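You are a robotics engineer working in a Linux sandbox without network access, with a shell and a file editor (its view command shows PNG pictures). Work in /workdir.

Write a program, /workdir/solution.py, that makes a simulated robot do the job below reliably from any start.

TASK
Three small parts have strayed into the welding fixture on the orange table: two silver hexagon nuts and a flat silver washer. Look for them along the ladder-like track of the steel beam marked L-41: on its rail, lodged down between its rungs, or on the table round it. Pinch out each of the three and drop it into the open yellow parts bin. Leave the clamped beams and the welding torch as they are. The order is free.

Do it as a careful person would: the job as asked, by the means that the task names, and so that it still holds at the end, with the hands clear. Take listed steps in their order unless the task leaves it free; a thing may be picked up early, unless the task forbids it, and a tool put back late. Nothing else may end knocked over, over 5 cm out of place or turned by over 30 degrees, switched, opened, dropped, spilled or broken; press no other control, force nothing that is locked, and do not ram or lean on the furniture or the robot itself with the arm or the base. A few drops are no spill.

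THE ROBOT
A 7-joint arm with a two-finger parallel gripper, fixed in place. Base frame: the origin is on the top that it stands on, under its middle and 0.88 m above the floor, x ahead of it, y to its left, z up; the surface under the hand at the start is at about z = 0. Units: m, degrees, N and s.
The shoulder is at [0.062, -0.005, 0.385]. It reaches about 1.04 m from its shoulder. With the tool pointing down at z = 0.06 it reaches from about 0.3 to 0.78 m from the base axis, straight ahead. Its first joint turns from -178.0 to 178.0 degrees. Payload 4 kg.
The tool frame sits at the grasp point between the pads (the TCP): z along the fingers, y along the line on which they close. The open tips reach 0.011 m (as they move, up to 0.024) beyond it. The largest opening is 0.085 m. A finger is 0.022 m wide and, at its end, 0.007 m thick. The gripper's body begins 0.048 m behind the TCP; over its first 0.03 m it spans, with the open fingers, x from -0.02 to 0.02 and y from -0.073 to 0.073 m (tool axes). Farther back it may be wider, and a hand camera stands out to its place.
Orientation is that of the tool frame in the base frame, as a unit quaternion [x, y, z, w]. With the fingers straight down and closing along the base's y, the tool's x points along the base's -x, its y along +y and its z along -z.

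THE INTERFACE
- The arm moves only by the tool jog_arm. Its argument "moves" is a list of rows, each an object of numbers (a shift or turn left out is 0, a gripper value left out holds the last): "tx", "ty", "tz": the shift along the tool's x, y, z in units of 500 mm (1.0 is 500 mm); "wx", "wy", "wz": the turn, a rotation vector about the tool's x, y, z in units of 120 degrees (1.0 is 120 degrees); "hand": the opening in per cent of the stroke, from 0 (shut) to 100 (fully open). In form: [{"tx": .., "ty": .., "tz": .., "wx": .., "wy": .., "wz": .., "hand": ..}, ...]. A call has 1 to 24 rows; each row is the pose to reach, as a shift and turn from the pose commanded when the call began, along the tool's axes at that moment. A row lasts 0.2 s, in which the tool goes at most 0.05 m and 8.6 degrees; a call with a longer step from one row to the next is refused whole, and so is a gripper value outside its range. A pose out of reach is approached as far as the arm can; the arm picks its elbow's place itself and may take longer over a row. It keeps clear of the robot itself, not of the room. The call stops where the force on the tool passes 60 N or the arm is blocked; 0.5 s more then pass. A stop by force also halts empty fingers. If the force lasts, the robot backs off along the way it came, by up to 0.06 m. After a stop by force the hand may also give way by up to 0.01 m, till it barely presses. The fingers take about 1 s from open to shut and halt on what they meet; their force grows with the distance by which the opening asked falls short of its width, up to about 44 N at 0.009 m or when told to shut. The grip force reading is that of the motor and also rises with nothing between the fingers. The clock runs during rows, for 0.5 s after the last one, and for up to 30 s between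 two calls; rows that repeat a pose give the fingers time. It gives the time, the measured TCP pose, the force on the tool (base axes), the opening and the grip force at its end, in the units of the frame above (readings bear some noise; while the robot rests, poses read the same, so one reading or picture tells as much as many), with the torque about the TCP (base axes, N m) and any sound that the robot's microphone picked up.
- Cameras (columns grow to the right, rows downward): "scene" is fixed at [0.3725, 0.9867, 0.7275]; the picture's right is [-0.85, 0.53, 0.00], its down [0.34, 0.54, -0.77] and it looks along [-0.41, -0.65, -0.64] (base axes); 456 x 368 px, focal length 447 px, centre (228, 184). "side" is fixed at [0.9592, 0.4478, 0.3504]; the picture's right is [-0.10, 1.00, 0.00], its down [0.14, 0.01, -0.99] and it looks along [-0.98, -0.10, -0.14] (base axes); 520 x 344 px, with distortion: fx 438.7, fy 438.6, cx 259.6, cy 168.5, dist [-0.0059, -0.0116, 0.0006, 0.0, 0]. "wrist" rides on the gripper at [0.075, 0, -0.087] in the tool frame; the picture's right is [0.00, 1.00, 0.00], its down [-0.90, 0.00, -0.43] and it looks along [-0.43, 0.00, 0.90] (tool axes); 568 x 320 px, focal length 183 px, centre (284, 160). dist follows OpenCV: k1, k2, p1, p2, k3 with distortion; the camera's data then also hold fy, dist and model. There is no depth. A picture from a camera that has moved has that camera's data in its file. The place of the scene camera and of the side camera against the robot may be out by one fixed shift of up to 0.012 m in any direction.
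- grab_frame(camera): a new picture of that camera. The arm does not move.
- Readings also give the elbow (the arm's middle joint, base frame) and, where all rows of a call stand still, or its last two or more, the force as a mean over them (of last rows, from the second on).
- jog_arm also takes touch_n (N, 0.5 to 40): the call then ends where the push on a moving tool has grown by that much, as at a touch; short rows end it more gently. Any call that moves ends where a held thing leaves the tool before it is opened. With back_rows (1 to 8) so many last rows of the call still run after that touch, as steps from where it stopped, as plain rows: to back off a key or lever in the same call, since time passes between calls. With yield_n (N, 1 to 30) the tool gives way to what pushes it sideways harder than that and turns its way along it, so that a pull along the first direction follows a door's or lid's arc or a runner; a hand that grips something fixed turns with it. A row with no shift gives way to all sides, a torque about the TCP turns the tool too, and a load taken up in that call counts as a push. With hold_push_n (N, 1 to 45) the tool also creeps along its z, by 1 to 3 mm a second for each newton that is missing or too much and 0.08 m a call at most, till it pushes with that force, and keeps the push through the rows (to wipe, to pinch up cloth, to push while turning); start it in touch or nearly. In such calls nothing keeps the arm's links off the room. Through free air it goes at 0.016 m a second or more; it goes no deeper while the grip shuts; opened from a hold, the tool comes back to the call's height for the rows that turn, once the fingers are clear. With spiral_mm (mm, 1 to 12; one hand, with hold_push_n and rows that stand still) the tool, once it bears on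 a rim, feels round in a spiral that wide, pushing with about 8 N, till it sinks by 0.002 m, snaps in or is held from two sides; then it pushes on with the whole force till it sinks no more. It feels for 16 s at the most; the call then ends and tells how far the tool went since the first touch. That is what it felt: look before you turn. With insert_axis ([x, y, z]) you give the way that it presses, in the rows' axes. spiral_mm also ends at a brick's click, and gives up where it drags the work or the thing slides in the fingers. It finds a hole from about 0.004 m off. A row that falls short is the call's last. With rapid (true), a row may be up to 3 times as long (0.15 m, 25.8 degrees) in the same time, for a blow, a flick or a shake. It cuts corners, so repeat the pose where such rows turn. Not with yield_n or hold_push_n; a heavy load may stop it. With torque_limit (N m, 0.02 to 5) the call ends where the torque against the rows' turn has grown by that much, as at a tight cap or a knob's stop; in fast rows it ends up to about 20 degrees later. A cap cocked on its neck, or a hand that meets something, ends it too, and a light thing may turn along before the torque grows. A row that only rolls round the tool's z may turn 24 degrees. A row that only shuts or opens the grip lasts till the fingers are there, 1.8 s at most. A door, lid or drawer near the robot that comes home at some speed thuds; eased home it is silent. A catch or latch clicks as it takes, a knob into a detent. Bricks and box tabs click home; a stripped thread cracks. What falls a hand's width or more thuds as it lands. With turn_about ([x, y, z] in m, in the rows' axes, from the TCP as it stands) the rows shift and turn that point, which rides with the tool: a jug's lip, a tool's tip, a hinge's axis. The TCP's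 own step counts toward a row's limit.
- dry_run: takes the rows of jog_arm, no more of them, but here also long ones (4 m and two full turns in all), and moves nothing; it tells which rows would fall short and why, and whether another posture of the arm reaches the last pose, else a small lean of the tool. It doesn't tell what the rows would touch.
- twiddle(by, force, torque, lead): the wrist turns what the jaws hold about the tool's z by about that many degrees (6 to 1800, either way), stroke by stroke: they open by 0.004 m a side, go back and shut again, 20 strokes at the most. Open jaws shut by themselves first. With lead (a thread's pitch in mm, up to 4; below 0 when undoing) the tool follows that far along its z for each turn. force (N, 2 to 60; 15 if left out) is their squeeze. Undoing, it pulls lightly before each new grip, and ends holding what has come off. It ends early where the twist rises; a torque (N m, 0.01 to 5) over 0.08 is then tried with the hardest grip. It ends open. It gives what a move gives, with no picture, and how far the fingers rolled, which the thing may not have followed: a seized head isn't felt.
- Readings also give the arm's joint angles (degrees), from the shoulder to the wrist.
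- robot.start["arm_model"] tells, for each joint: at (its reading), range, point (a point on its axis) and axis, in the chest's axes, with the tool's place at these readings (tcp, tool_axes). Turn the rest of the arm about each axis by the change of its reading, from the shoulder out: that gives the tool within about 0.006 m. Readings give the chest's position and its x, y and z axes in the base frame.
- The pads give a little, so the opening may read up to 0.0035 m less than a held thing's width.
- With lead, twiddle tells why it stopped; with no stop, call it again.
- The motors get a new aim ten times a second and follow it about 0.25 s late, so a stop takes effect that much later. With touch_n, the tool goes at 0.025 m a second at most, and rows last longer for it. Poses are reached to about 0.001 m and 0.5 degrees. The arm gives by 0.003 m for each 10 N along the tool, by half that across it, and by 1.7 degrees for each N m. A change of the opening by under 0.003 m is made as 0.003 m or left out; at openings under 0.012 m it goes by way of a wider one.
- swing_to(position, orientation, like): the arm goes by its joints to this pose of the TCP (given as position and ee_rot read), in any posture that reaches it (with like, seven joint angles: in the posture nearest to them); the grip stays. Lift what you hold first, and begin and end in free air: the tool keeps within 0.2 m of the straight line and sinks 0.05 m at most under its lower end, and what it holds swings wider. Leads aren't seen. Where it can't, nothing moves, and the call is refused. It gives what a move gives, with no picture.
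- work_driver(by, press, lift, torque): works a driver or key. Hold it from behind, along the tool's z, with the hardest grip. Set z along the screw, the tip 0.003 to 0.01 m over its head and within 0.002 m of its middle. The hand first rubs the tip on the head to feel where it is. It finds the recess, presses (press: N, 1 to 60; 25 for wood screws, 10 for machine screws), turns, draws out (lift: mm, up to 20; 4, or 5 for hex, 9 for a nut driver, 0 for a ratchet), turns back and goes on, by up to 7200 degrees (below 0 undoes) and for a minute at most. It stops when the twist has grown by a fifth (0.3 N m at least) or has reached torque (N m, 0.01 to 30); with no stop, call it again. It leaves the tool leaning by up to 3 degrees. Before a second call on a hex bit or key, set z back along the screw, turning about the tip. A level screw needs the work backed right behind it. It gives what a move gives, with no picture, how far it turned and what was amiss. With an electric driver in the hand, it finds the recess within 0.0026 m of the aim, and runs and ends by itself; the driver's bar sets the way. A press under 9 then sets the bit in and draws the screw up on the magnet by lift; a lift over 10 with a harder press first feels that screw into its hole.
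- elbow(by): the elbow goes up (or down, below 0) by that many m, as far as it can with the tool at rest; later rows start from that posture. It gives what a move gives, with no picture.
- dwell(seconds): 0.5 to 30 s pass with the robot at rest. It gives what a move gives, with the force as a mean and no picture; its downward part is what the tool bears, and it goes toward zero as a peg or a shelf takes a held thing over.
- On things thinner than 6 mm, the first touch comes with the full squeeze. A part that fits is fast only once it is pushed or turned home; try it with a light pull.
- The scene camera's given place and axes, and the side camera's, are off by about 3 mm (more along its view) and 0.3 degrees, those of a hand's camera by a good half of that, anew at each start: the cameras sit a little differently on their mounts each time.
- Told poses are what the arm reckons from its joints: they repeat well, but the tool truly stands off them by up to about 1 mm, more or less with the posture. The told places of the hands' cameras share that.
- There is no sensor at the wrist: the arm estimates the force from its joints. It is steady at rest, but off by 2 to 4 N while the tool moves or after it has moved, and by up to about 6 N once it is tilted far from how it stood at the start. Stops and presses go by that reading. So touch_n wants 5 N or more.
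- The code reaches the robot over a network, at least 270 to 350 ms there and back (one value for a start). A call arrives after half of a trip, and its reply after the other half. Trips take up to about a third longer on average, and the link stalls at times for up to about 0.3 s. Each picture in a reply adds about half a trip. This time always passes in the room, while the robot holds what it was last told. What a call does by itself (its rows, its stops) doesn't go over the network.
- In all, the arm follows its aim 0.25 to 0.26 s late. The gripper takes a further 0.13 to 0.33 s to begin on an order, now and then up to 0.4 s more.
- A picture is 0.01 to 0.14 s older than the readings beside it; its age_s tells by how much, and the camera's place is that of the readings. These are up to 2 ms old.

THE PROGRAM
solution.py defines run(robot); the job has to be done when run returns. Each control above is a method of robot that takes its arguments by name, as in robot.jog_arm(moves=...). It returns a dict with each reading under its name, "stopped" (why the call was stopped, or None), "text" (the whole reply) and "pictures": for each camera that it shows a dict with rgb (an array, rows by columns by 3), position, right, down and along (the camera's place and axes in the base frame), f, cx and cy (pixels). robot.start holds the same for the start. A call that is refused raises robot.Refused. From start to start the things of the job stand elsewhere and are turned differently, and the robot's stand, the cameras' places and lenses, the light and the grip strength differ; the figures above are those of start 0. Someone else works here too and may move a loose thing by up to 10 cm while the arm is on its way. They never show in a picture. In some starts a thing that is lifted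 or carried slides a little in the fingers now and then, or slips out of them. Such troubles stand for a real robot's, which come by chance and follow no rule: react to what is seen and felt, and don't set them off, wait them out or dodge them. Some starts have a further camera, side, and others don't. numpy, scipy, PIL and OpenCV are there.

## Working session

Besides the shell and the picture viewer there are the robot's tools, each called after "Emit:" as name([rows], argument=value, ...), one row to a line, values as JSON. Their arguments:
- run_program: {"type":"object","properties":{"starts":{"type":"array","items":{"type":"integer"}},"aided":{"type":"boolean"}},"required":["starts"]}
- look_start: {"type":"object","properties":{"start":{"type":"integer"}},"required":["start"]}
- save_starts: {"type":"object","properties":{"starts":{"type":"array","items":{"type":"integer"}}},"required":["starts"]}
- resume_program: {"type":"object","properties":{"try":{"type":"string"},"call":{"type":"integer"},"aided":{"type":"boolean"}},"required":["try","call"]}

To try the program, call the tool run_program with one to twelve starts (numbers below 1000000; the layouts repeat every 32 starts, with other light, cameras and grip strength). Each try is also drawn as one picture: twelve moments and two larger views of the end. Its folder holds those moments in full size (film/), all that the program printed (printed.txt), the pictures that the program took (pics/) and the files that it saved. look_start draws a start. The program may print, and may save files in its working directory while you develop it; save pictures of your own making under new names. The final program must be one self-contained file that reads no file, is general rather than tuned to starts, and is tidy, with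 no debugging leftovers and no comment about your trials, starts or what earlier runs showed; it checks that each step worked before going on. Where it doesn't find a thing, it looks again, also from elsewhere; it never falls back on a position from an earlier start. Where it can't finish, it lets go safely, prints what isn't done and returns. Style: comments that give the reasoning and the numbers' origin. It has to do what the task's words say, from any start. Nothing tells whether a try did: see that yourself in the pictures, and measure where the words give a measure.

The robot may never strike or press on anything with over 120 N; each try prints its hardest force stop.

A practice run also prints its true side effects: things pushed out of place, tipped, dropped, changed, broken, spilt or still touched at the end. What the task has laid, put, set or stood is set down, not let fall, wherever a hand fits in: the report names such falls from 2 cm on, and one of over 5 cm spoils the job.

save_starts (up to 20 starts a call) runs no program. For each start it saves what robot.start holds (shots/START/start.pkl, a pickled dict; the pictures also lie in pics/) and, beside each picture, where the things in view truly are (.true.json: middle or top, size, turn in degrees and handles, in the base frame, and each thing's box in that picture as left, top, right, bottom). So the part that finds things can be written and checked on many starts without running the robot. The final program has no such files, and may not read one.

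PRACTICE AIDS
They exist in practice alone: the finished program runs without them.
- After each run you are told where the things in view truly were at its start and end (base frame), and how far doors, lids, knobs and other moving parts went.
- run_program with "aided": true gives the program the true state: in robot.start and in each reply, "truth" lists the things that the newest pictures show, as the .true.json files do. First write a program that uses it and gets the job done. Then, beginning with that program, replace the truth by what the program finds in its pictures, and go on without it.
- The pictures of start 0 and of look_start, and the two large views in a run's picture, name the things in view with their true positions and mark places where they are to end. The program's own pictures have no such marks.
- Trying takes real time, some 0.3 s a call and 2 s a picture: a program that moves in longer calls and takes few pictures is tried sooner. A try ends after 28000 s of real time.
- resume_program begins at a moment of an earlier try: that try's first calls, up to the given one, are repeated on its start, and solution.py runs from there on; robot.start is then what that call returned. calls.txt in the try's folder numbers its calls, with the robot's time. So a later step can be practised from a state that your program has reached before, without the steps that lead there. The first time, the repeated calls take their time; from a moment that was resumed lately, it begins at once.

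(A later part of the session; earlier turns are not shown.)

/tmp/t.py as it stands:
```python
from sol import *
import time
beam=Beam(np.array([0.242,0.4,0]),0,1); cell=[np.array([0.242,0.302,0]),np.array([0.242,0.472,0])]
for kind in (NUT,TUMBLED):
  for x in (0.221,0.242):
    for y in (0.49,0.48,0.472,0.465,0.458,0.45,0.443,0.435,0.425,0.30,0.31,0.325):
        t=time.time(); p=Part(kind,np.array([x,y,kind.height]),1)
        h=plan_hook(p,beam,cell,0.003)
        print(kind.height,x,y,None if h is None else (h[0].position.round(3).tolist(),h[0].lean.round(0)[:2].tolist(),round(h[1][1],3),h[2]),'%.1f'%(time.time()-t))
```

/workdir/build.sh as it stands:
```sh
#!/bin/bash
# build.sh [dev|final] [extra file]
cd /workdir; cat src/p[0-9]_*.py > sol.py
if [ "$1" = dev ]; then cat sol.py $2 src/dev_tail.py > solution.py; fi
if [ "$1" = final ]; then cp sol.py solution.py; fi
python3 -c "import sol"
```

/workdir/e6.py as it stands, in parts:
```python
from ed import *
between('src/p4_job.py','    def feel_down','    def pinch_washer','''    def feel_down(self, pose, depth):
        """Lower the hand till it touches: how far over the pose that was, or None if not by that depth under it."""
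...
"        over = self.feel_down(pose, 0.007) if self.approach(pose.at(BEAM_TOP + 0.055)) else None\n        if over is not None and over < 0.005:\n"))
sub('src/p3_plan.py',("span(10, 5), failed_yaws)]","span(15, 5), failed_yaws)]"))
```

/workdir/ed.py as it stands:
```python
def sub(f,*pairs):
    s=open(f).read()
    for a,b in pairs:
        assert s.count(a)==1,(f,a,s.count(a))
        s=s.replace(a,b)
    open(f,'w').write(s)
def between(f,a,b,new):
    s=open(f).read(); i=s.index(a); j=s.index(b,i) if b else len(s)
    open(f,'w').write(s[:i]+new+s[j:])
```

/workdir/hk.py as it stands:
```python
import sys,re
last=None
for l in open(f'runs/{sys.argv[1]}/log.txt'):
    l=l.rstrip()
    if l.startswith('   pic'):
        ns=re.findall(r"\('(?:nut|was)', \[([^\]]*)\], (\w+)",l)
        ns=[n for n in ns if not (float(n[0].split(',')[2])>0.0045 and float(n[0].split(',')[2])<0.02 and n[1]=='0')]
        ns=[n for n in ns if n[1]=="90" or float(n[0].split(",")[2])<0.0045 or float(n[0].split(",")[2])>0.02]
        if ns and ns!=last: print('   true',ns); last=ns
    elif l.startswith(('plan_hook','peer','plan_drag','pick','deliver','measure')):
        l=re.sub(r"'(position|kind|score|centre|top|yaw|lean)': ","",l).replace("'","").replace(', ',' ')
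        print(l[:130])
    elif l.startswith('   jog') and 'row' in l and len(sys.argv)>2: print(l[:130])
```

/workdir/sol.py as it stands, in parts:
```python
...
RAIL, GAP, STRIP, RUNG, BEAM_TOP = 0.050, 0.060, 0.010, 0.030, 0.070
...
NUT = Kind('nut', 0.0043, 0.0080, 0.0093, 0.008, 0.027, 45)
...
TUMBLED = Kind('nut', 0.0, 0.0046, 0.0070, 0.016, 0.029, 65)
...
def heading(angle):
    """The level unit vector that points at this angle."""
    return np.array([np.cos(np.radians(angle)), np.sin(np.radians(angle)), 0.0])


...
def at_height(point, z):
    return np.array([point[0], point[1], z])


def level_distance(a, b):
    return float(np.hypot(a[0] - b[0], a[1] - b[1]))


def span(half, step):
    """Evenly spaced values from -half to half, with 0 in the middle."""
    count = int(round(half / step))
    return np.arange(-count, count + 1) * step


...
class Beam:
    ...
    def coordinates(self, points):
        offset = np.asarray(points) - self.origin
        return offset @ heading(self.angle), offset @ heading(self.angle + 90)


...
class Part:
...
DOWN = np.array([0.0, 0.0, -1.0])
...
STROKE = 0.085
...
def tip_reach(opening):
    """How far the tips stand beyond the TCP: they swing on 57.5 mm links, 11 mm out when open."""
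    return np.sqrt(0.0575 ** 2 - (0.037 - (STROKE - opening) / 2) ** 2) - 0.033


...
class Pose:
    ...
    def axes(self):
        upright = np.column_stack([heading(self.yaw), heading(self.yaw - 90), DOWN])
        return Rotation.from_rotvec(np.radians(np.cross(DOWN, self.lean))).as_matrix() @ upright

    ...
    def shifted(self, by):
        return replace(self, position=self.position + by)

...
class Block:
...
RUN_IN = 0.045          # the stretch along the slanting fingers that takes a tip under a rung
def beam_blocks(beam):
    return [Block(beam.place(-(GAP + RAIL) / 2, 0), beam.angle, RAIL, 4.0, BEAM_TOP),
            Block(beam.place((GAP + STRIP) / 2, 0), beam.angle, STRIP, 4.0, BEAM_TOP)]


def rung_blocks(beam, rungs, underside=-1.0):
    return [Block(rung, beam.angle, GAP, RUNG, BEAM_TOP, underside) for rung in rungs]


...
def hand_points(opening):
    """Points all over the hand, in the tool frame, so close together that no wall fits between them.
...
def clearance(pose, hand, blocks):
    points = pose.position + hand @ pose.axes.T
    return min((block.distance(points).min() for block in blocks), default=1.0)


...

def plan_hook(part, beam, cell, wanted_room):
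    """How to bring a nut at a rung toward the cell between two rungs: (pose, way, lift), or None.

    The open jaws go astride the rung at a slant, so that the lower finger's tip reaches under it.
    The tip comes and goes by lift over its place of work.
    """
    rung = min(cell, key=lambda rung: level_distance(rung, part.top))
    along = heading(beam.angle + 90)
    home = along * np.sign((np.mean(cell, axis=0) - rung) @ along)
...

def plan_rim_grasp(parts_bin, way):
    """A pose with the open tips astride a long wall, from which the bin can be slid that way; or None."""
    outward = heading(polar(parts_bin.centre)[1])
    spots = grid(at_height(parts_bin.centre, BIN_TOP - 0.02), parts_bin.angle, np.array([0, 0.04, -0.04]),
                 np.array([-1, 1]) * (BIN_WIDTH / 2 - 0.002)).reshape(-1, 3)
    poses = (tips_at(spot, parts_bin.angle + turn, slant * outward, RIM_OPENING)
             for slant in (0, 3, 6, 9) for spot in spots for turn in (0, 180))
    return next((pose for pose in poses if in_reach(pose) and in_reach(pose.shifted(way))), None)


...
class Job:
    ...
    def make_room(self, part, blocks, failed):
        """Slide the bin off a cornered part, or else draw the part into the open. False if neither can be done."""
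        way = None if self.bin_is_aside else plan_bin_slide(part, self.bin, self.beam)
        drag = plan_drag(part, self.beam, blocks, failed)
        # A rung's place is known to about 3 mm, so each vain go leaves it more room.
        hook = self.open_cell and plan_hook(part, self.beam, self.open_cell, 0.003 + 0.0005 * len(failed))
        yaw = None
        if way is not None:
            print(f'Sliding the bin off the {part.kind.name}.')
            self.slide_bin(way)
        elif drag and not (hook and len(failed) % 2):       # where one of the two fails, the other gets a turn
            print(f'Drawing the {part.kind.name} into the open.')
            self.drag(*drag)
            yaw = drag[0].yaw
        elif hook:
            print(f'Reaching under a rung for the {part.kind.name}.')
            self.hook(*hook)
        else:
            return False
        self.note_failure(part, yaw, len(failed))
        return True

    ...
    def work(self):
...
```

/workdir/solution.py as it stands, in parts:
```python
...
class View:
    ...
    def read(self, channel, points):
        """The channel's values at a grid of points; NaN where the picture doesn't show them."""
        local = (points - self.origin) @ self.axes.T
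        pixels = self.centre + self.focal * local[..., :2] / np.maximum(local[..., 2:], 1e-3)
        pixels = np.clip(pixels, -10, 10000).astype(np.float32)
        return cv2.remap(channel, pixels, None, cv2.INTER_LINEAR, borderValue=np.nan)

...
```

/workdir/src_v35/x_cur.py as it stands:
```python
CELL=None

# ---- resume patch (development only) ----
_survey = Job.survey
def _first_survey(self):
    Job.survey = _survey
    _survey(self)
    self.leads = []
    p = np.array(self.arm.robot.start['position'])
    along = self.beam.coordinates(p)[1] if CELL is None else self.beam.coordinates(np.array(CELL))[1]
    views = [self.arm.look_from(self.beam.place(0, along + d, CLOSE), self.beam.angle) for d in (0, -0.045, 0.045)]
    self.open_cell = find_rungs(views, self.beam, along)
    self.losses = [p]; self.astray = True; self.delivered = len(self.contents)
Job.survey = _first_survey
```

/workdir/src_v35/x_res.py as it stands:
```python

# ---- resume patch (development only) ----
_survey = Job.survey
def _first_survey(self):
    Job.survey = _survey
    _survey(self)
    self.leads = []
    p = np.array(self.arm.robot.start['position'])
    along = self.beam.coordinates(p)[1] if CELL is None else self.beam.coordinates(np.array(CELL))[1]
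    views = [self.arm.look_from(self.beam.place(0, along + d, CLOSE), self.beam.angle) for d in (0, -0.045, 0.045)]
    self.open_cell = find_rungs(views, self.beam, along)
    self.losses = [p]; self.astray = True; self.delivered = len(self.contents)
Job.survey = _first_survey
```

```bash
cd /workdir && PYTHONPATH=.:$PYTHONPATH python3 /tmp/t.py
```

```text
0.008 0.221 0.49 ([0.231, 0.473, 0.038], [-5.0, -33.0], np.float64(-0.021), 0.0) 1.5
0.008 0.221 0.48 ([0.231, 0.463, 0.038], [-5.0, -33.0], np.float64(-0.015), 0.0) 1.7
0.008 0.221 0.472 ([0.232, 0.495, 0.046], [-5.0, 47.0], np.float64(-0.039), 0.009) 0.6
0.008 0.221 0.465 ([0.23, 0.491, 0.046], [-10.0, 47.0], np.float64(-0.033), 0.009) 0.4
0.008 0.221 0.458 ([0.23, 0.484, 0.046], [-10.0, 47.0], np.float64(-0.027), 0.009) 0.6
0.008 0.221 0.45 ([0.233, 0.504, 0.047], [0.0, 47.0], np.float64(-0.039), 0.0) 0.3
0.008 0.221 0.443 ([0.232, 0.497, 0.046], [-5.0, 47.0], np.float64(-0.039), 0.0) 0.2
0.008 0.221 0.435 ([0.231, 0.494, 0.043], [-5.0, 40.0], np.float64(-0.033), 0.0) 0.3
0.008 0.221 0.425 ([0.229, 0.489, 0.038], [-10.0, 33.0], np.float64(-0.027), 0.0) 0.3
0.008 0.221 0.3 ([0.232, 0.277, 0.046], [-5.0, -47.0], np.float64(0.039), 0.009) 0.6
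0.008 0.221 0.31 ([0.23, 0.284, 0.046], [-10.0, -47.0], np.float64(0.033), 0.009) 0.4
0.008 0.221 0.325 ([0.233, 0.271, 0.047], [-0.0, -47.0], np.float64(0.039), 0.0) 0.3
0.008 0.242 0.49 ([0.242, 0.473, 0.039], [-0.0, -33.0], np.float64(-0.027), 0.0) 1.0
0.008 0.242 0.48 ([0.242, 0.468, 0.043], [-0.0, -40.0], np.float64(-0.021), 0.0) 1.3
0.008 0.242 0.472 ([0.242, 0.498, 0.047], [0.0, 47.0], np.float64(-0.039), 0.009) 0.1
0.008 0.242 0.465 ([0.242, 0.491, 0.047], [0.0, 47.0], np.float64(-0.033), 0.009) 0.2
0.008 0.242 0.458 ([0.242, 0.494, 0.039], [0.0, 33.0], np.float64(-0.033), 0.009) 0.2
0.008 0.242 0.45 ([0.242, 0.504, 0.047], [0.0, 47.0], np.float64(-0.039), 0.0) 0.1
0.008 0.242 0.443 ([0.242, 0.497, 0.047], [0.0, 47.0], np.float64(-0.039), 0.0) 0.1
0.008 0.242 0.435 ([0.242, 0.498, 0.039], [0.0, 33.0], np.float64(-0.039), 0.0) 0.1
0.008 0.242 0.425 ([0.242, 0.488, 0.039], [0.0, 33.0], np.float64(-0.027), 0.0) 0.1
0.008 0.242 0.3 ([0.242, 0.277, 0.047], [-0.0, -47.0], np.float64(0.039), 0.009) 0.2
0.008 0.242 0.31 ([0.242, 0.284, 0.047], [-0.0, -47.0], np.float64(0.033), 0.009) 0.2
0.008 0.242 0.325 ([0.242, 0.271, 0.047], [-0.0, -47.0], np.float64(0.039), 0.0) 0.1
0.016 0.221 0.49 ([0.231, 0.473, 0.038], [-5.0, -33.0], np.float64(-0.021), 0.0) 1.6
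0.016 0.221 0.48 ([0.231, 0.463, 0.038], [-5.0, -33.0], np.float64(-0.015), 0.0) 1.7
0.016 0.221 0.472 ([0.231, 0.46, 0.043], [-5.0, -40.0], np.float64(-0.015), 0.0) 1.7
0.016 0.221 0.465 ([0.23, 0.488, 0.054], [-10.0, 47.0], np.float64(-0.039), 0.009) 0.5
0.016 0.221 0.458 ([0.227, 0.489, 0.051], [-5.0, 40.0], np.float64(-0.033), 0.009) 0.3
0.016 0.221 0.45 ([0.227, 0.493, 0.037], [-5.0, 19.0], np.float64(-0.033), 0.009) 0.3
0.016 0.221 0.443 ([0.227, 0.486, 0.037], [-5.0, 19.0], np.float64(-0.027), 0.009) 0.5
0.016 0.221 0.435 ([0.233, 0.498, 0.039], [0.0, 33.0], np.float64(-0.039), 0.0) 0.4
0.016 0.221 0.425 ([0.229, 0.489, 0.038], [-10.0, 33.0], np.float64(-0.027), 0.0) 0.3
0.016 0.221 0.3 ([0.233, 0.28, 0.055], [-0.0, -47.0], np.float64(0.039), 0.009) 4.3
0.016 0.221 0.31 ([0.23, 0.287, 0.054], [-10.0, -47.0], np.float64(0.039), 0.009) 0.5
0.016 0.221 0.325 ([0.227, 0.282, 0.037], [-5.0, -19.0], np.float64(0.033), 0.009) 0.3
0.016 0.242 0.49 ([0.242, 0.473, 0.039], [-0.0, -33.0], np.float64(-0.027), 0.0) 1.0
0.016 0.242 0.48 ([0.242, 0.468, 0.043], [-0.0, -40.0], np.float64(-0.021), 0.0) 1.3
0.016 0.242 0.472 ([0.242, 0.46, 0.043], [-0.0, -40.0], np.float64(-0.015), 0.0) 1.6
0.016 0.242 0.465 ([0.242, 0.488, 0.055], [0.0, 47.0], np.float64(-0.039), 0.009) 0.2
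0.016 0.242 0.458 ([0.242, 0.484, 0.055], [0.0, 47.0], np.float64(-0.039), 0.009) 0.1
0.016 0.242 0.45 ([0.242, 0.476, 0.055], [0.0, 47.0], np.float64(-0.033), 0.009) 0.2
0.016 0.242 0.443 ([0.242, 0.483, 0.043], [0.0, 26.0], np.float64(-0.027), 0.009) 0.4
0.016 0.242 0.435 ([0.242, 0.498, 0.039], [0.0, 33.0], np.float64(-0.039), 0.0) 0.1
0.016 0.242 0.425 ([0.242, 0.488, 0.039], [0.0, 33.0], np.float64(-0.027), 0.0) 0.1
0.016 0.242 0.3 ([0.239, 0.312, 0.044], [-10.0, 40.0], np.float64(0.015), 0.0) 3.5
0.016 0.242 0.31 ([0.242, 0.287, 0.055], [-0.0, -47.0], np.float64(0.039), 0.009) 0.2
0.016 0.242 0.325 ([0.242, 0.285, 0.043], [-0.0, -26.0], np.float64(0.033), 0.009) 0.3
```

```bash
cd /workdir && (echo "CELL=(0.235,0.40,0); MAXGOES=20"; cat src/x_res.py) > src/x_cur.py; ./build.sh dev src/x_cur.py
```

```text
(no output)
```

Emit:
resume_program(try="035_start79", call=85, aided=true)

```text
start 79: the program ran to its end; ended at 817 s after 285 calls; force stops 0; side effects: none; picture: runs/043_start79/film.png
truly, at the start (base frame, m): nut middle [0.235, 0.4, 0.004], turned -90.0 degrees; parts bin middle [0.031, 0.637, 0.063], turned 173.0 degrees; nut middle [0.202, 0.565, 0.074], turned -90.0 degrees; washer middle [0.192, 0.265, 0.071], turned -90.0 degrees; steel beam workpiece middle [0.221, 0.415, 0.045], turned -90.0 degrees; side pusher pad middle [0.307, 0.165, 0.05], slid to 0.001 (shut -0.022, open 0.003); side pusher pad middle [0.307, 0.625, 0.05], slid to 0.001 (shut -0.022, open 0.003); steel beam workpiece middle [0.571, 0.415, 0.045], turned -90.0 degrees
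truly, at the end (base frame, m): parts bin middle [0.031, 0.637, 0.063], turned 173.0 degrees; nut middle [-0.013, 0.686, 0.008], turned -115.0 degrees; washer middle [0.031, 0.637, 0.005], turned -97.0 degrees; steel beam workpiece middle [0.221, 0.415, 0.045], turned -90.0 degrees; side pusher pad middle [0.307, 0.165, 0.05], slid to 0.001 (shut -0.022, open 0.003); steel beam workpiece middle [0.571, 0.415, 0.045], turned -90.0 degrees; side pusher pad middle [0.307, 0.625, 0.05], slid to 0.001 (shut -0.022, open 0.003); side pusher pad middle [0.657, 0.165, 0.05], slid to 0.001 (shut -0.022, open 0.003); welding torch middle [0.369, -0.013, 0.016], turned -50.0 degrees
truly, parts that move: side pusher pad slides from -22 (shut) to 3 (open) mm: 1 at the start, 1 to 1 on the way, 1 at the end; toggle clamp arm turns from -3 (shut) to 78 (open) degrees: -0.1 at the start, -0.1 to -0.1 on the way, -0.1 at the end; clamp piston rod slides from -4 (shut) to 50 (open) mm: -0.1 at the start, -0.1 to -0.1 on the way, -0.1 at the end; toggle clamp arm turns from -3 (shut) to 78 (open) degrees: -0.1 at the start, -0.1 to -0.1 on the way, -0.1 at the end; toggle clamp arm turns from -3 (shut) to 78 (open) degrees: -0.1 at the start, -0.1 to -0.1 on the way, -0.1 at the end; side pusher valve lever turns from -50 (shut) to 50 (open) degrees: 50 at the start, 50 to 50 on the way, 50 at the end; welding torch trigger slides from 0 (shut) to 4 (open) mm: -0 at the start, -0 to -0 on the way, -0 at the end
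shift [-0.0002 -0.0006 -0.0028]
Reaching under a rung for the nut.
Reaching under a rung for the nut.
Reaching under a rung for the nut.
Reaching under a rung for the nut.
Reaching under a rung for the nut.
Reaching under a rung for the nut.
Reaching under a rung for the nut.
Not done: only 2 of the three parts are known to be in the bin.
```

```bash
cd /workdir && python3 hk.py 043_start79 v | tail -70
```

```text
measure [{nut [-0.0131 0.6861 0.0092] 106.3047} [-0.0002 -0.0006] [. . . .]] 0.1s
   true [('0.22, 0.479, 0.008', '90')]
peer [{nut [0.2199 0.4793 0.016] 31} []] 17.6s
plan_drag None 15.1s
plan_hook [{[0.23 0.4621 0.0385] 180.0 [-5.0 -33.0 -0.0]} [-0.0 -0.015 -0.0] 0.0] 1.6s
   true [('0.22, 0.469, 0.008', '90')]
peer [{nut [0.2214 0.4682 0.016] 55} []] 14.0s
plan_drag None 15.0s
plan_hook [{[0.2303 0.4883 0.0538] 180.0 [-10.0 47.0 0.0]} [-0.0 -0.039 -0.0] 0.009] 1.3s
   true [('0.22, 0.47, 0.008', '90')]
peer [{nut [0.2214 0.4697 0.016] 37} []] 16.5s
plan_drag None 15.1s
plan_hook [{[0.2334 0.4575 0.0433] 180.0 [-0.0 -40.0 0.0]} [-0.0 -0.015 -0.0] 0.0] 1.9s
   true [('0.219, 0.469, 0.008', '90')]
peer [{nut [0.2216 0.4684 0.016] 12} []] 13.3s
plan_drag None 14.7s
plan_hook [{[0.2361 0.4885 0.0537] 180.0 [-5.0 47.0 0.0]} [-0.0 -0.039 -0.0] 0.009] 2.0s
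peer [{nut [0.2206 0.4679 0.016] 26} []] 12.1s
plan_drag None 14.5s
plan_hook [{[0.2296 0.491 0.0538] 180.0 [-10.0 47.0 0.0]} [-0.0 -0.039 -0.0] 0.009] 2.5s
   jog 167 2 {'touch_n': 8}  t 569.3 [0.2322, 0.478, 0.074] F [-1.6, -0.8, -0.6] 0.085 0.2 [25, 68, -33, 124, 28, -31, 120] ose no
peer [{nut [0.2212 0.4693 0.016] 9} []] 14.6s
plan_drag None 13.9s
plan_hook [{[0.2302 0.4923 0.0538] 180.0 [-10.0 47.0 0.0]} [-0.0 -0.039 -0.0] 0.009] 2.5s
   jog 192 2 {'touch_n': 8}  t 638.9 [0.2334, 0.4781, 0.074] F [-1.9, -0.9, 0.1] 0.085 0.5 [25, 67, -32, 124, 30, -31, 118] ose no
peer [{nut [0.2208 0.4686 0.016] 3} []] 25.1s
plan_drag None 14.5s
plan_hook [{[0.2298 0.4917 0.0538] 180.0 [-10.0 47.0 0.0]} [-0.0 -0.039 -0.0] 0.009] 2.5s
   jog 217 2 {'touch_n': 8}  t 709.0 [0.2325, 0.4781, 0.076] F [-1.2, -1.1, 0.2] 0.085 0.1 [26, 67, -31, 124, 29, -31, 118] ose no
peer None 25.8s
peer None 25.4s
peer None 25.0s
```

```bash
cd /workdir && cat > /tmp/e.py <<'E'
from ed import *
between('src/p3_plan.py','def plan_hook(','def plan_rim_grasp(','''def plan_hook(part, beam, cell, vain_goes):
    """How to bring a nut at a rung toward the cell between two rungs: (pose, way, lift), or None.

    The open jaws go astride the rung at a slant, so that the lower finger's tip reaches under it.
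    The tip comes and goes by lift over its place of work.
    """
    rung = min(cell, key=lambda rung: level_distance(rung, part.top))
    along = heading(beam.angle + 90)
    home = along * np.sign((np.mean(cell, axis=0) - rung) @ along)
    if abs((part.top - rung) @ home) > 0.06 or abs(beam.coordinates(part.top)[0]) > GAP / 2 or part.floor > 0.01:
        return None
    hand, nut = hand_points(STROKE), Block(part.top, beam.angle, 2 * NUT.outer, 2 * NUT.outer, part.top[2])
    solid, hollow = rung_blocks(beam, cell), rung_blocks(beam, cell, BEAM_TOP - RUNG)
    room = 0.003 + 0.001 * (vain_goes // 2)       # a rung's place is known to about 3 mm

    def clear(poses, blocks, least):
        return all(clearance(pose, hand, blocks) > least for pose in poses)

    # Best is to reach past the nut from the cell's side and rake it out with the finger's back.
    far_rim = at_height(part.top, 0.003) - NUT.outer * home
    aims = [(0, far_rim - 2 * NUT.outer * home, home, 0.0)]
    # Else press on it and draw it. One open finger is too soft to be felt touching, so the tip goes to
    # a fixed 5 mm under the nut's top; twice that would tip the nut up. It may stop short of the middle.
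    aims += [(2 + 0.15 * short ** 2, at_height(part.top + short / 1000 * home, part.kind.height - 0.005), home, 0.009)
             for short in (0, 3, 6)]
    # Else, and at every other vain go, come down behind it from the rung's other side and push it nearer.
    aims.append((-10 if vain_goes % 2 else 5, far_rim - NUT.outer * home, -home, 0.0))
    # The 22 mm wide tip may be aside of the nut's middle. A tilt takes it to the foot of the rail or the strip.
    options = [(cost + 0.15 * (39 - length) + 0.03 * (47 - slant) + 0.3 * abs(tilt) + 0.04 * aside ** 2,
                Pose(point, yaw, tilt * heading(beam.angle) - slant * side), aside / 1000, length / 1000 * home, lift)
               for (cost, point, side, lift), length, slant, tilt, aside, yaw in product(
                   aims, range(9, 40, 3), range(19, 48, 7), span(10, 5), span(1000 * part.kind.inner + 4, 4),
                   (beam.angle, beam.angle + 180))]
    for _, aimed, aside, way, lift in sorted(options, key=lambda option: option[0]):
        x, y, z = aimed.axes.T
        pose = aimed.shifted(aside * x + np.copysign(STROKE / 2 + 0.007, y[2]) * y - tip_reach(STROKE) * z)
        lifted = [end.shifted(-lift * DOWN) for end in (pose, pose.shifted(way))]
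        inside, outside = [pose, pose.shifted(way), *lifted], [end.shifted(-RUN_IN * z) for end in lifted]
        run_in = [lifted[0].shifted(-back * z) for back in np.linspace(0, RUN_IN, 4)]
        if (clear(inside, beam_blocks(beam), 0.0015) and clear(inside, hollow, room) and clear(outside, solid, room)
                and (lift or clear(run_in, [nut], 0.0)) and all(map(in_reach, inside + outside))):
            return pose, way, lift
    return None


''')
sub('src/p4_job.py',
("""        # A rung's place is known to about 3 mm, so each vain go leaves it more room.
        hook = self.open_cell and plan_hook(part, self.beam, self.open_cell, 0.003 + 0.0005 * len(failed))
""","""        hook = self.open_cell and plan_hook(part, self.beam, self.open_cell, len(failed))
"""))
E
PYTHONPATH=. python3 /tmp/e.py && ./build.sh && cat > /tmp/t.py <<'E'
from sol import *
import time
beam=Beam(np.array([0.2407,0.4,0]),0,1); cell=[np.array([0.2407,0.302,0]),np.array([0.2407,0.472,0])]
for kind in (NUT,TUMBLED):
  for x in (0.2205,):
    for y in (0.48,0.472,0.469,0.465,0.458,0.45,0.443,0.435,0.425):
      for v in (0,1):
        t=time.time(); p=Part(kind,np.array([x,y,kind.height]),1)
        h=plan_hook(p,beam,cell,v)
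        print(kind.height,x,y,v,None if h is None else (h[0].position.round(3).tolist(),h[0].lean.round(0)[:2].tolist(),float(round(h[1][1],3)),h[2]),'%.1f'%(time.time()-t))
E
PYTHONPATH=.:$PYTHONPATH python3 /tmp/t.py
```

```text
0.008 0.2205 0.48 0 ([0.231, 0.463, 0.038], [-5.0, -33.0], -0.015, 0.0) 3.4
0.008 0.2205 0.48 1 ([0.231, 0.463, 0.038], [-5.0, -33.0], -0.015, 0.0) 0.7
0.008 0.2205 0.472 0 ([0.231, 0.495, 0.046], [-5.0, 47.0], -0.039, 0.009) 1.0
0.008 0.2205 0.472 1 ([0.231, 0.46, 0.043], [-5.0, -40.0], -0.015, 0.0) 0.7
0.008 0.2205 0.469 0 ([0.231, 0.495, 0.046], [-5.0, 47.0], -0.039, 0.009) 0.6
0.008 0.2205 0.469 1 ([0.231, 0.457, 0.043], [-5.0, -40.0], -0.012, 0.0) 0.7
0.008 0.2205 0.465 0 ([0.231, 0.491, 0.046], [-5.0, 47.0], -0.036, 0.009) 0.7
0.008 0.2205 0.465 1 ([0.231, 0.453, 0.043], [-5.0, -40.0], -0.009, 0.0) 0.8
0.008 0.2205 0.458 0 ([0.231, 0.484, 0.046], [-5.0, 47.0], -0.03, 0.009) 1.0
0.008 0.2205 0.458 1 ([0.231, 0.484, 0.046], [-5.0, 47.0], -0.03, 0.009) 1.8
0.008 0.2205 0.45 0 ([0.232, 0.504, 0.047], [0.0, 47.0], -0.039, 0.0) 0.5
0.008 0.2205 0.45 1 ([0.232, 0.504, 0.047], [0.0, 47.0], -0.039, 0.0) 1.4
0.008 0.2205 0.443 0 ([0.231, 0.497, 0.046], [-5.0, 47.0], -0.039, 0.0) 0.3
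0.008 0.2205 0.443 1 ([0.231, 0.497, 0.046], [-5.0, 47.0], -0.039, 0.0) 1.2
0.008 0.2205 0.435 0 ([0.231, 0.494, 0.043], [-5.0, 40.0], -0.033, 0.0) 0.4
0.008 0.2205 0.435 1 ([0.231, 0.494, 0.043], [-5.0, 40.0], -0.033, 0.0) 1.3
0.008 0.2205 0.425 0 ([0.229, 0.489, 0.038], [-10.0, 33.0], -0.027, 0.0) 0.6
0.008 0.2205 0.425 1 ([0.229, 0.489, 0.038], [-10.0, 33.0], -0.027, 0.0) 1.5
0.016 0.2205 0.48 0 ([0.231, 0.463, 0.038], [-5.0, -33.0], -0.015, 0.0) 2.9
0.016 0.2205 0.48 1 ([0.231, 0.463, 0.038], [-5.0, -33.0], -0.015, 0.0) 0.7
0.016 0.2205 0.472 0 ([0.231, 0.46, 0.043], [-5.0, -40.0], -0.015, 0.0) 2.8
0.016 0.2205 0.472 1 ([0.231, 0.46, 0.043], [-5.0, -40.0], -0.015, 0.0) 0.6
0.016 0.2205 0.469 0 ([0.229, 0.489, 0.054], [-10.0, 47.0], -0.039, 0.009) 2.2
0.016 0.2205 0.469 1 ([0.231, 0.457, 0.043], [-5.0, -40.0], -0.012, 0.0) 0.7
0.016 0.2205 0.465 0 ([0.229, 0.488, 0.054], [-10.0, 47.0], -0.039, 0.009) 0.9
0.016 0.2205 0.465 1 ([0.231, 0.453, 0.043], [-5.0, -40.0], -0.009, 0.0) 0.7
0.016 0.2205 0.458 0 ([0.227, 0.489, 0.051], [-5.0, 40.0], -0.036, 0.009) 0.4
0.016 0.2205 0.458 1 ([0.227, 0.489, 0.051], [-5.0, 40.0], -0.036, 0.009) 1.0
0.016 0.2205 0.45 0 ([0.226, 0.493, 0.037], [-5.0, 19.0], -0.036, 0.009) 0.5
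0.016 0.2205 0.45 1 ([0.226, 0.493, 0.037], [-5.0, 19.0], -0.036, 0.009) 1.1
0.016 0.2205 0.443 0 ([0.226, 0.486, 0.037], [-5.0, 19.0], -0.03, 0.009) 0.7
0.016 0.2205 0.443 1 ([0.226, 0.486, 0.037], [-5.0, 19.0], -0.03, 0.009) 1.4
0.016 0.2205 0.435 0 ([0.226, 0.478, 0.037], [-5.0, 19.0], -0.021, 0.009) 1.1
0.016 0.2205 0.435 1 ([0.226, 0.478, 0.037], [-5.0, 19.0], -0.021, 0.009) 1.7
0.016 0.2205 0.425 0 ([0.229, 0.489, 0.038], [-10.0, 33.0], -0.027, 0.0) 0.6
0.016 0.2205 0.425 1 ([0.229, 0.489, 0.038], [-10.0, 33.0], -0.027, 0.0) 1.2
```

```bash
cd /workdir && (echo "CELL=(0.235,0.40,0); MAXGOES=20"; cat src/x_res.py) > src/x_cur.py; ./build.sh dev src/x_cur.py
```

```text
(no output)
```

Emit:
resume_program(try="035_start79", call=85, aided=true)

```text
start 79: the program ran to its end; ended at 769 s after 266 calls; force stops 0; side effects: none; picture: runs/044_start79/film.png
truly, at the start (base frame, m): nut middle [0.235, 0.4, 0.004], turned -90.0 degrees; parts bin middle [0.031, 0.637, 0.063], turned 173.0 degrees; nut middle [0.202, 0.565, 0.074], turned -90.0 degrees; washer middle [0.192, 0.265, 0.071], turned -90.0 degrees; steel beam workpiece middle [0.221, 0.415, 0.045], turned -90.0 degrees; side pusher pad middle [0.307, 0.165, 0.05], slid to 0.001 (shut -0.022, open 0.003); side pusher pad middle [0.307, 0.625, 0.05], slid to 0.001 (shut -0.022, open 0.003); steel beam workpiece middle [0.571, 0.415, 0.045], turned -90.0 degrees
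truly, at the end (base frame, m): nut middle [0.1, 0.712, 0.012], turned -57.0 degrees; parts bin middle [0.031, 0.637, 0.063], turned 173.0 degrees; nut middle [-0.013, 0.686, 0.008], turned -115.0 degrees; washer middle [0.031, 0.637, 0.005], turned -97.0 degrees; side pusher pad middle [0.307, 0.625, 0.05], slid to 0.001 (shut -0.022, open 0.003); steel beam workpiece middle [0.221, 0.415, 0.045], turned -90.0 degrees; toggle clamp arm middle [0.131, 0.995, 0.133], turned to -0.1 degrees (shut -3.0, open 78.0); clamp piston rod middle [0.04, 0.995, 0.088], slid to -0.0001 (shut -0.004, open 0.05)
truly, parts that move: side pusher pad slides from -22 (shut) to 3 (open) mm: 1 at the start, 1 to 1 on the way, 1 at the end; toggle clamp arm turns from -3 (shut) to 78 (open) degrees: -0.1 at the start, -0.1 to -0.1 on the way, -0.1 at the end; clamp piston rod slides from -4 (shut) to 50 (open) mm: -0.1 at the start, -0.1 to -0.1 on the way, -0.1 at the end; toggle clamp arm turns from -3 (shut) to 78 (open) degrees: -0.1 at the start, -0.1 to -0.1 on the way, -0.1 at the end; toggle clamp arm turns from -3 (shut) to 78 (open) degrees: -0.1 at the start, -0.1 to -0.1 on the way, -0.1 at the end
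shift [-0.0001 -0.0005 -0.0018]
Reaching under a rung for the nut.
Reaching under a rung for the nut.
Reaching under a rung for the nut.
Reaching under a rung for the nut.
Drawing the nut into the open.
Reaching under a rung for the nut.
Drawing the nut into the open.
Reaching under a rung for the nut.
Done: both nuts and the washer lie in the bin.
```

```bash
cd /workdir && python3 hk.py 044_start79 v | tail -70
```

```text
measure [{nut [-0.0131 0.6861 0.0102] 107.4238} [-0.0001 -0.0005] [. . . .]] 0.1s
   true [('0.22, 0.479, 0.008', '90')]
peer [{nut [0.2193 0.4804 0.016] 26} []] 26.0s
plan_drag None 15.5s
plan_hook [{[0.2294 0.4632 0.0385] 180.0 [-5.0 -33.0 -0.0]} [-0.0 -0.015 -0.0] 0.0] 2.9s
   true [('0.22, 0.468, 0.008', '90')]
peer [{nut [0.222 0.4685 0.016] 47} []] 24.5s
plan_drag None 14.3s
plan_hook [{[0.2285 0.4884 0.0543] 180.0 [-5.0 47.0 0.0]} [-0.0 -0.039 -0.0] 0.009] 1.7s
   true [('0.222, 0.462, 0.008', '90')]
peer [{nut [0.2226 0.4619 0.016] 85} []] 24.5s
plan_drag None 15.2s
plan_hook [{[0.2291 0.4877 0.0543] 180.0 [-5.0 47.0 0.0]} [-0.0 -0.039 -0.0] 0.009] 0.3s
   true [('0.223, 0.454, 0.008', '90')]
measure None 0.0s
peer [{nut [0.2225 0.4554 0.016] 97} []] 24.7s
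plan_drag None 16.2s
plan_hook [{[0.2265 0.4951 0.0426] 180.0 [0.0 26.0 0.0]} [-0.0 -0.039 -0.0] 0.009] 0.2s
   true [('0.225, 0.442, 0.008', '90')]
measure [{nut [0.2244 0.4422 0.0188] 200.5671} [-0.0 -0.0] [. .]] 0.0s
peer [{nut [0.2231 0.4432 0.016] 91} []] 24.2s
plan_drag [{[0.2293 0.4348 0.0413] -5.0 [-6.9115 35.7384 -0.0]} [0.0141 -0.0141 0.0]] 4.5s
plan_hook [{[0.2271 0.4864 0.0375] 180.0 [0.0 19.0 0.0]} [-0.0 -0.03 -0.0] 0.009] 0.4s
   jog 176 13 {'touch_n': 5}  t 569.4 [0.2292, 0.4349, 0.038] F [-0.6, 1.0, 2.3] 0.0 11.8 [13, 81, -55, 126, -35, -33, 5] ose now 
   true [('0.224, 0.442, 0.008', '90')]
measure [{nut [0.2239 0.4426 0.0179] 208.6394} [0.0 0.0] [. .]] 0.1s
peer [{nut [0.2225 0.4428 0.016] 103} []] 26.5s
plan_drag [{[0.2264 0.435 0.0413] 180.0 [-10.0 35.0 0.0]} [0.0091 -0.0338 0.0]] 5.0s
plan_hook [{[0.2265 0.486 0.0375] 180.0 [0.0 19.0 0.0]} [-0.0 -0.03 -0.0] 0.009] 1.2s
   true [('0.226, 0.433, 0.008', '90')]
measure [{nut [0.2252 0.4332 0.017] 194.9335} [-0.0 -0.0] [. . .]] 0.1s
plan_drag [{[0.2282 0.4336 0.0412] 4.75 [-1.1593 13.9519 0.0]} [0.0127 -0.0484 0.0]] 1.9s
plan_hook [{[0.2276 0.4966 0.0391] -0.25 [-4.856 33.0215 0.0]} [-0.0002 -0.036 -0.0] 0.0] 0.2s
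   jog 223 13 {'touch_n': 5}  t 677.7 [0.2287, 0.4332, 0.0416] F [-2.1, 0.0, 0.0] 0.0 17.8 [57, 52, -9, 115, -39, 2, -19] ose now 
   true [('0.226, 0.434, 0.008', '90')]
measure [{nut [0.2252 0.4338 0.0164] 196.7002} [0.0 -0.0] [. . .]] 0.1s
plan_drag [{[0.2321 0.4321 0.0427] 344.75 [-5.9654 16.1373 -0.0]} [0.0127 -0.0484 0.0]] 2.2s
plan_hook [{[0.2276 0.4972 0.0391] -0.25 [-4.856 33.0215 0.0]} [-0.0002 -0.036 -0.0] 0.0] 1.1s
   true [('0.225, 0.404, 0.008', '90')]
measure [{nut [0.2248 0.4043 0.0175] 195.1347} [0.0 0.0] [. . .]] 0.1s
   jog 254 12 {'touch_n': 5}  t 745.7 [0.2301, 0.4021, 0.0259] F [-1.8, 2.4, 0.7] 0.0293 0.1 [65, 53, 4, 111, -35, 17, -28] ose no
pick True 14.1s
   true [('0.032, 0.678, 0.16', '99')]
   true [('0.032, 0.678, 0.119', '99')]
deliver True 19.4s
   true [('0.1, 0.712, 0.012', '90')]
```

```bash
cd /workdir && cp -r src src_v44 && (echo "CELL=(0.235,0.40,0); MAXGOES=16"; cat src/x_res.py) > src/x_cur.py; ./build.sh dev src/x_cur.py
```

```text
(no output)
```

Emit:
resume_program(try="035_start83", call=92, aided=true)

```text
start 83: the program ran to its end; ended at 635 s after 219 calls; force stops 0; side effects: none; picture: runs/045_start83/film.png
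truly, at the start (base frame, m): nut middle [0.235, 0.4, 0.004], turned -90.0 degrees; parts bin middle [0.004, 0.55, 0.063], turned -66.0 degrees; nut middle [0.202, 0.565, 0.074], turned -90.0 degrees; washer middle [0.192, 0.265, 0.071], turned -90.0 degrees; steel beam workpiece middle [0.222, 0.415, 0.045], turned -90.0 degrees
truly, at the end (base frame, m): nut middle [0.031, 0.626, 0.012], turned -84.0 degrees; parts bin middle [0.004, 0.55, 0.063], turned -66.0 degrees; nut middle [-0.035, 0.533, 0.008], turned 24.0 degrees; washer middle [0.005, 0.549, 0.005], turned 24.0 degrees; steel beam workpiece middle [0.222, 0.415, 0.045], turned -90.0 degrees; side pusher pad middle [0.307, 0.625, 0.05], slid to 0.001 (shut -0.022, open 0.003)
truly, parts that move: side pusher pad slides from -22 (shut) to 3 (open) mm: 1 at the start, 1 to 1 on the way, 1 at the end; toggle clamp arm turns from -3 (shut) to 78 (open) degrees: -0.1 at the start, -0.1 to -0.1 on the way, -0.1 at the end; side pusher valve lever turns from -50 (shut) to 50 (open) degrees: 50 at the start, 50 to 50 on the way, 50 at the end; clamp piston rod slides from -4 (shut) to 50 (open) mm: -0.1 at the start, -0.1 to -0.1 on the way, -0.1 at the end; welding torch trigger slides from 0 (shut) to 4 (open) mm: -0 at the start, -0 to -0 on the way, -0 at the end
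shift [ 0.0018  0.0011 -0.0012]
Drawing the nut into the open.
The nut no longer shows where it was.
The nut slipped out of the fingers.
Drawing the nut into the open.
Drawing the nut into the open.
Drawing the nut into the open.
Drawing the nut into the open.
Drawing the nut into the open.
Done: both nuts and the washer lie in the bin.
```

Emit:
resume_program(try="026_start75", call=75, aided=true)

```text
start 75: the program ran to its end; ended at 485 s after 155 calls; force stops 0; side effects: none; picture: runs/046_start75/film.png
truly, at the start (base frame, m): nut middle [0.235, 0.4, 0.004], turned -90.0 degrees; parts bin middle [0.022, 0.607, 0.063], turned 13.0 degrees; nut middle [0.202, 0.565, 0.074], turned -90.0 degrees; washer middle [0.192, 0.265, 0.071], turned -90.0 degrees; side pusher pad middle [0.657, 0.165, 0.05], slid to 0.001 (shut -0.022, open 0.003); side pusher pad middle [0.307, 0.165, 0.05], slid to 0.001 (shut -0.022, open 0.003); steel beam workpiece middle [0.572, 0.415, 0.045], turned -90.0 degrees; welding torch middle [0.369, -0.013, 0.016], turned -50.0 degrees; welding torch trigger middle [0.38, 0.025, 0.017], slid to -0.0 (shut 0.0, open 0.004)
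truly, at the end (base frame, m): nut middle [0.033, 0.662, 0.008], turned -144.0 degrees; parts bin middle [0.022, 0.607, 0.063], turned 13.0 degrees; nut middle [0.032, 0.568, 0.008], turned -116.0 degrees; washer middle [0.022, 0.606, 0.005], turned -76.0 degrees; steel beam workpiece middle [0.222, 0.415, 0.045], turned -90.0 degrees; side pusher pad middle [0.307, 0.625, 0.05], slid to 0.001 (shut -0.022, open 0.003)
truly, parts that move: side pusher pad slides from -22 (shut) to 3 (open) mm: 1 at the start, 1 to 1 on the way, 1 at the end; welding torch trigger slides from 0 (shut) to 4 (open) mm: -0 at the start, -0 to -0 on the way, -0 at the end; toggle clamp arm turns from -3 (shut) to 78 (open) degrees: -0.1 at the start, -0.1 to -0.1 on the way, -0.1 at the end; clamp piston rod slides from -4 (shut) to 50 (open) mm: -0.1 at the start, -0.1 to -0.1 on the way, -0.1 at the end
shift [-0.0004 -0.0009  0.0002]
Reaching under a rung for the nut.
Reaching under a rung for the nut.
Drawing the nut into the open.
Drawing the nut into the open.
Done: both nuts and the washer lie in the bin.
```

```bash
cd /workdir && python3 hk.py 045_start83 | tail -40; echo; python3 hk.py 046_start75 | tail -40
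```

```text
   true [('0.208, 0.374, 0.008', '90')]
measure [{nut [-0.0356 0.5345 0.0108] 112.5571} [0.0018 0.0011] [. . . .]] 0.1s
peer [{nut [0.2131 0.3739 0.016] 22} []] 23.3s
plan_drag [{[0.2262 0.3739 0.0411] 0.0 [-5.0 -0.0 0.0]} [0.0247 0.0247 0.0]] 15.6s
plan_hook None 0.0s
   true [('0.213, 0.379, 0.004', '180')]
peer [{nut [0.2172 0.3807 0.008] 117} []] 24.8s
pick False 9.8s
measure None 0.1s
peer [{nut [0.2172 0.3808 0.008] 111} []] 24.2s
pick True 17.2s
   true [('0.209, 0.381, 0.008', '90')]
peer [{nut [0.2122 0.383 0.016] 10} []] 24.4s
plan_drag [{[0.2253 0.383 0.0411] 0.0 [-5.0 -0.0 0.0]} [0.02 0.0 0.0]] 16.3s
plan_hook None 0.0s
peer [{nut [0.2124 0.3826 0.016] 14} []] 24.7s
plan_drag [{[0.2255 0.3826 0.0411] 180.0 [-5.0 0.0 0.0]} [0.02 0.0 0.0]] 16.7s
plan_hook None 0.0s
   true [('0.215, 0.384, 0.008', '90')]
measure [{nut [0.2163 0.3856 0.0176] 146.9025} [-0.0 -0.0] [. . .]] 0.1s
plan_drag [{[0.2244 0.3856 0.0411] 0.0 [-5.0 -0.0 0.0]} [0.02 0.0 0.0]] 1.1s
plan_hook None 0.0s
measure [{nut [0.216 0.3857 0.0163] 155.5657} [-0.0 0.0] [. . .]] 0.1s
plan_drag [{[0.2262 0.3857 0.0418] 180.0 [-10.0 0.0 0.0]} [0.02 0.0 0.0]] 1.2s
plan_hook None 0.0s
measure [{nut [0.2159 0.3855 0.0166] 152.1235} [0.0 0.0002] [. . .]] 0.1s
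plan_drag [{[0.2282 0.3855 0.0423] 0.0 [-15.0 -0.0 0.0]} [0.02 0.0 0.0]] 1.4s
plan_hook None 0.0s
   true [('0.222, 0.385, 0.008', '90')]
measure [{nut [0.2219 0.3866 0.0169] 191.7113} [0.0 -0.0] [. . .]] 0.0s
pick True 14.5s
   true [('-0.007, 0.579, 0.156', '92')]
   true [('-0.009, 0.58, 0.116', '92')]
deliver True 28.1s
   true [('0.031, 0.626, 0.012', '90')]

   true [('0.249, 0.467, 0.004', '0')]
measure [{nut [0.0321 0.5676 0.0122] 124.3269} [-0.0004 -0.0009] [. . . .]] 0.2s
peer [{nut [0.2486 0.4675 0.008] 165} []] 28.1s
plan_drag None 18.2s
plan_hook [{[0.2486 0.4932 0.0467] 0.0 [0.0 47.0 0.0]} [-0.0 -0.039 -0.0] 0.009] 0.2s
   true [('0.249, 0.469, 0.004', '0')]
   true [('0.248, 0.454, 0.004', '0')]
measure None 0.0s
peer [{nut [0.2474 0.4534 0.008] 176} []] 21.7s
plan_drag None 16.7s
plan_hook [{[0.2474 0.493 0.0346] 0.0 [0.0 26.0 0.0]} [-0.0 -0.033 -0.0] 0.009] 0.4s
   true [('0.248, 0.456, 0.004', '0')]
   true [('0.248, 0.447, 0.004', '0')]
measure [{nut [0.2475 0.4461 0.0105] 122.803} [0.0 0.0] [. .]] 0.1s
peer [{nut [0.2471 0.4453 0.008] 193} []] 22.4s
plan_drag [{[0.2471 0.4344 0.0319] 0.0 [-0.0 35.0 0.0]} [-0.0 -0.02 0.0]] 9.6s
plan_hook [{[0.2471 0.4989 0.0467] 0.0 [0.0 47.0 0.0]} [-0.0 -0.039 -0.0] 0.0] 0.2s
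   true [('0.249, 0.428, 0.004', '0')]
measure [{nut [0.2487 0.4279 0.0075] 172.8154} [0.0 0.0] [. . .]] 0.3s
plan_drag [{[0.2487 0.4281 0.0332] 0.0 [-0.0 14.0 0.0]} [-0.0091 -0.0338 0.0]] 1.6s
plan_hook [{[0.2487 0.4913 0.0392] 0.0 [0.0 33.0 0.0]} [-0.0 -0.033 -0.0] 0.0] 0.2s
   true [('0.242, 0.4, 0.004', '0')]
measure [{nut [0.2418 0.3993 0.0072] 167.1831} [-0.0 0.0] [. . .]] 0.1s
pick True 12.4s
   true [('0.03, 0.65, 0.155', '15')]
   true [('0.031, 0.65, 0.116', '15')]
deliver True 22.3s
```

```bash
cd /workdir && ./build.sh final && awk 'length>120 {print FILENAME": "FNR}' solution.py; python3 - <<'E'
import ast,re
s=open('solution.py').read(); t=ast.parse(s)
names=set()
for n in ast.walk(t):
    if isinstance(n,(ast.FunctionDef,ast.ClassDef)): names.add(n.name)
    if isinstance(n,ast.Name) and isinstance(n.ctx,ast.Store): names.add(n.id)
    if isinstance(n,ast.alias): names.add(n.name.split('.')[-1] if not n.asname else n.asname)
print([n for n in names if len(re.findall(r'\b'+n+r'\b',s))<2])
print(len(s.split('\n')), re.findall(r'(?i).*\b(?:truth|trial|pickle|open\(|debug).*',s))
E
cp -r src src_v47
```

```text
['run']
1301 []
```

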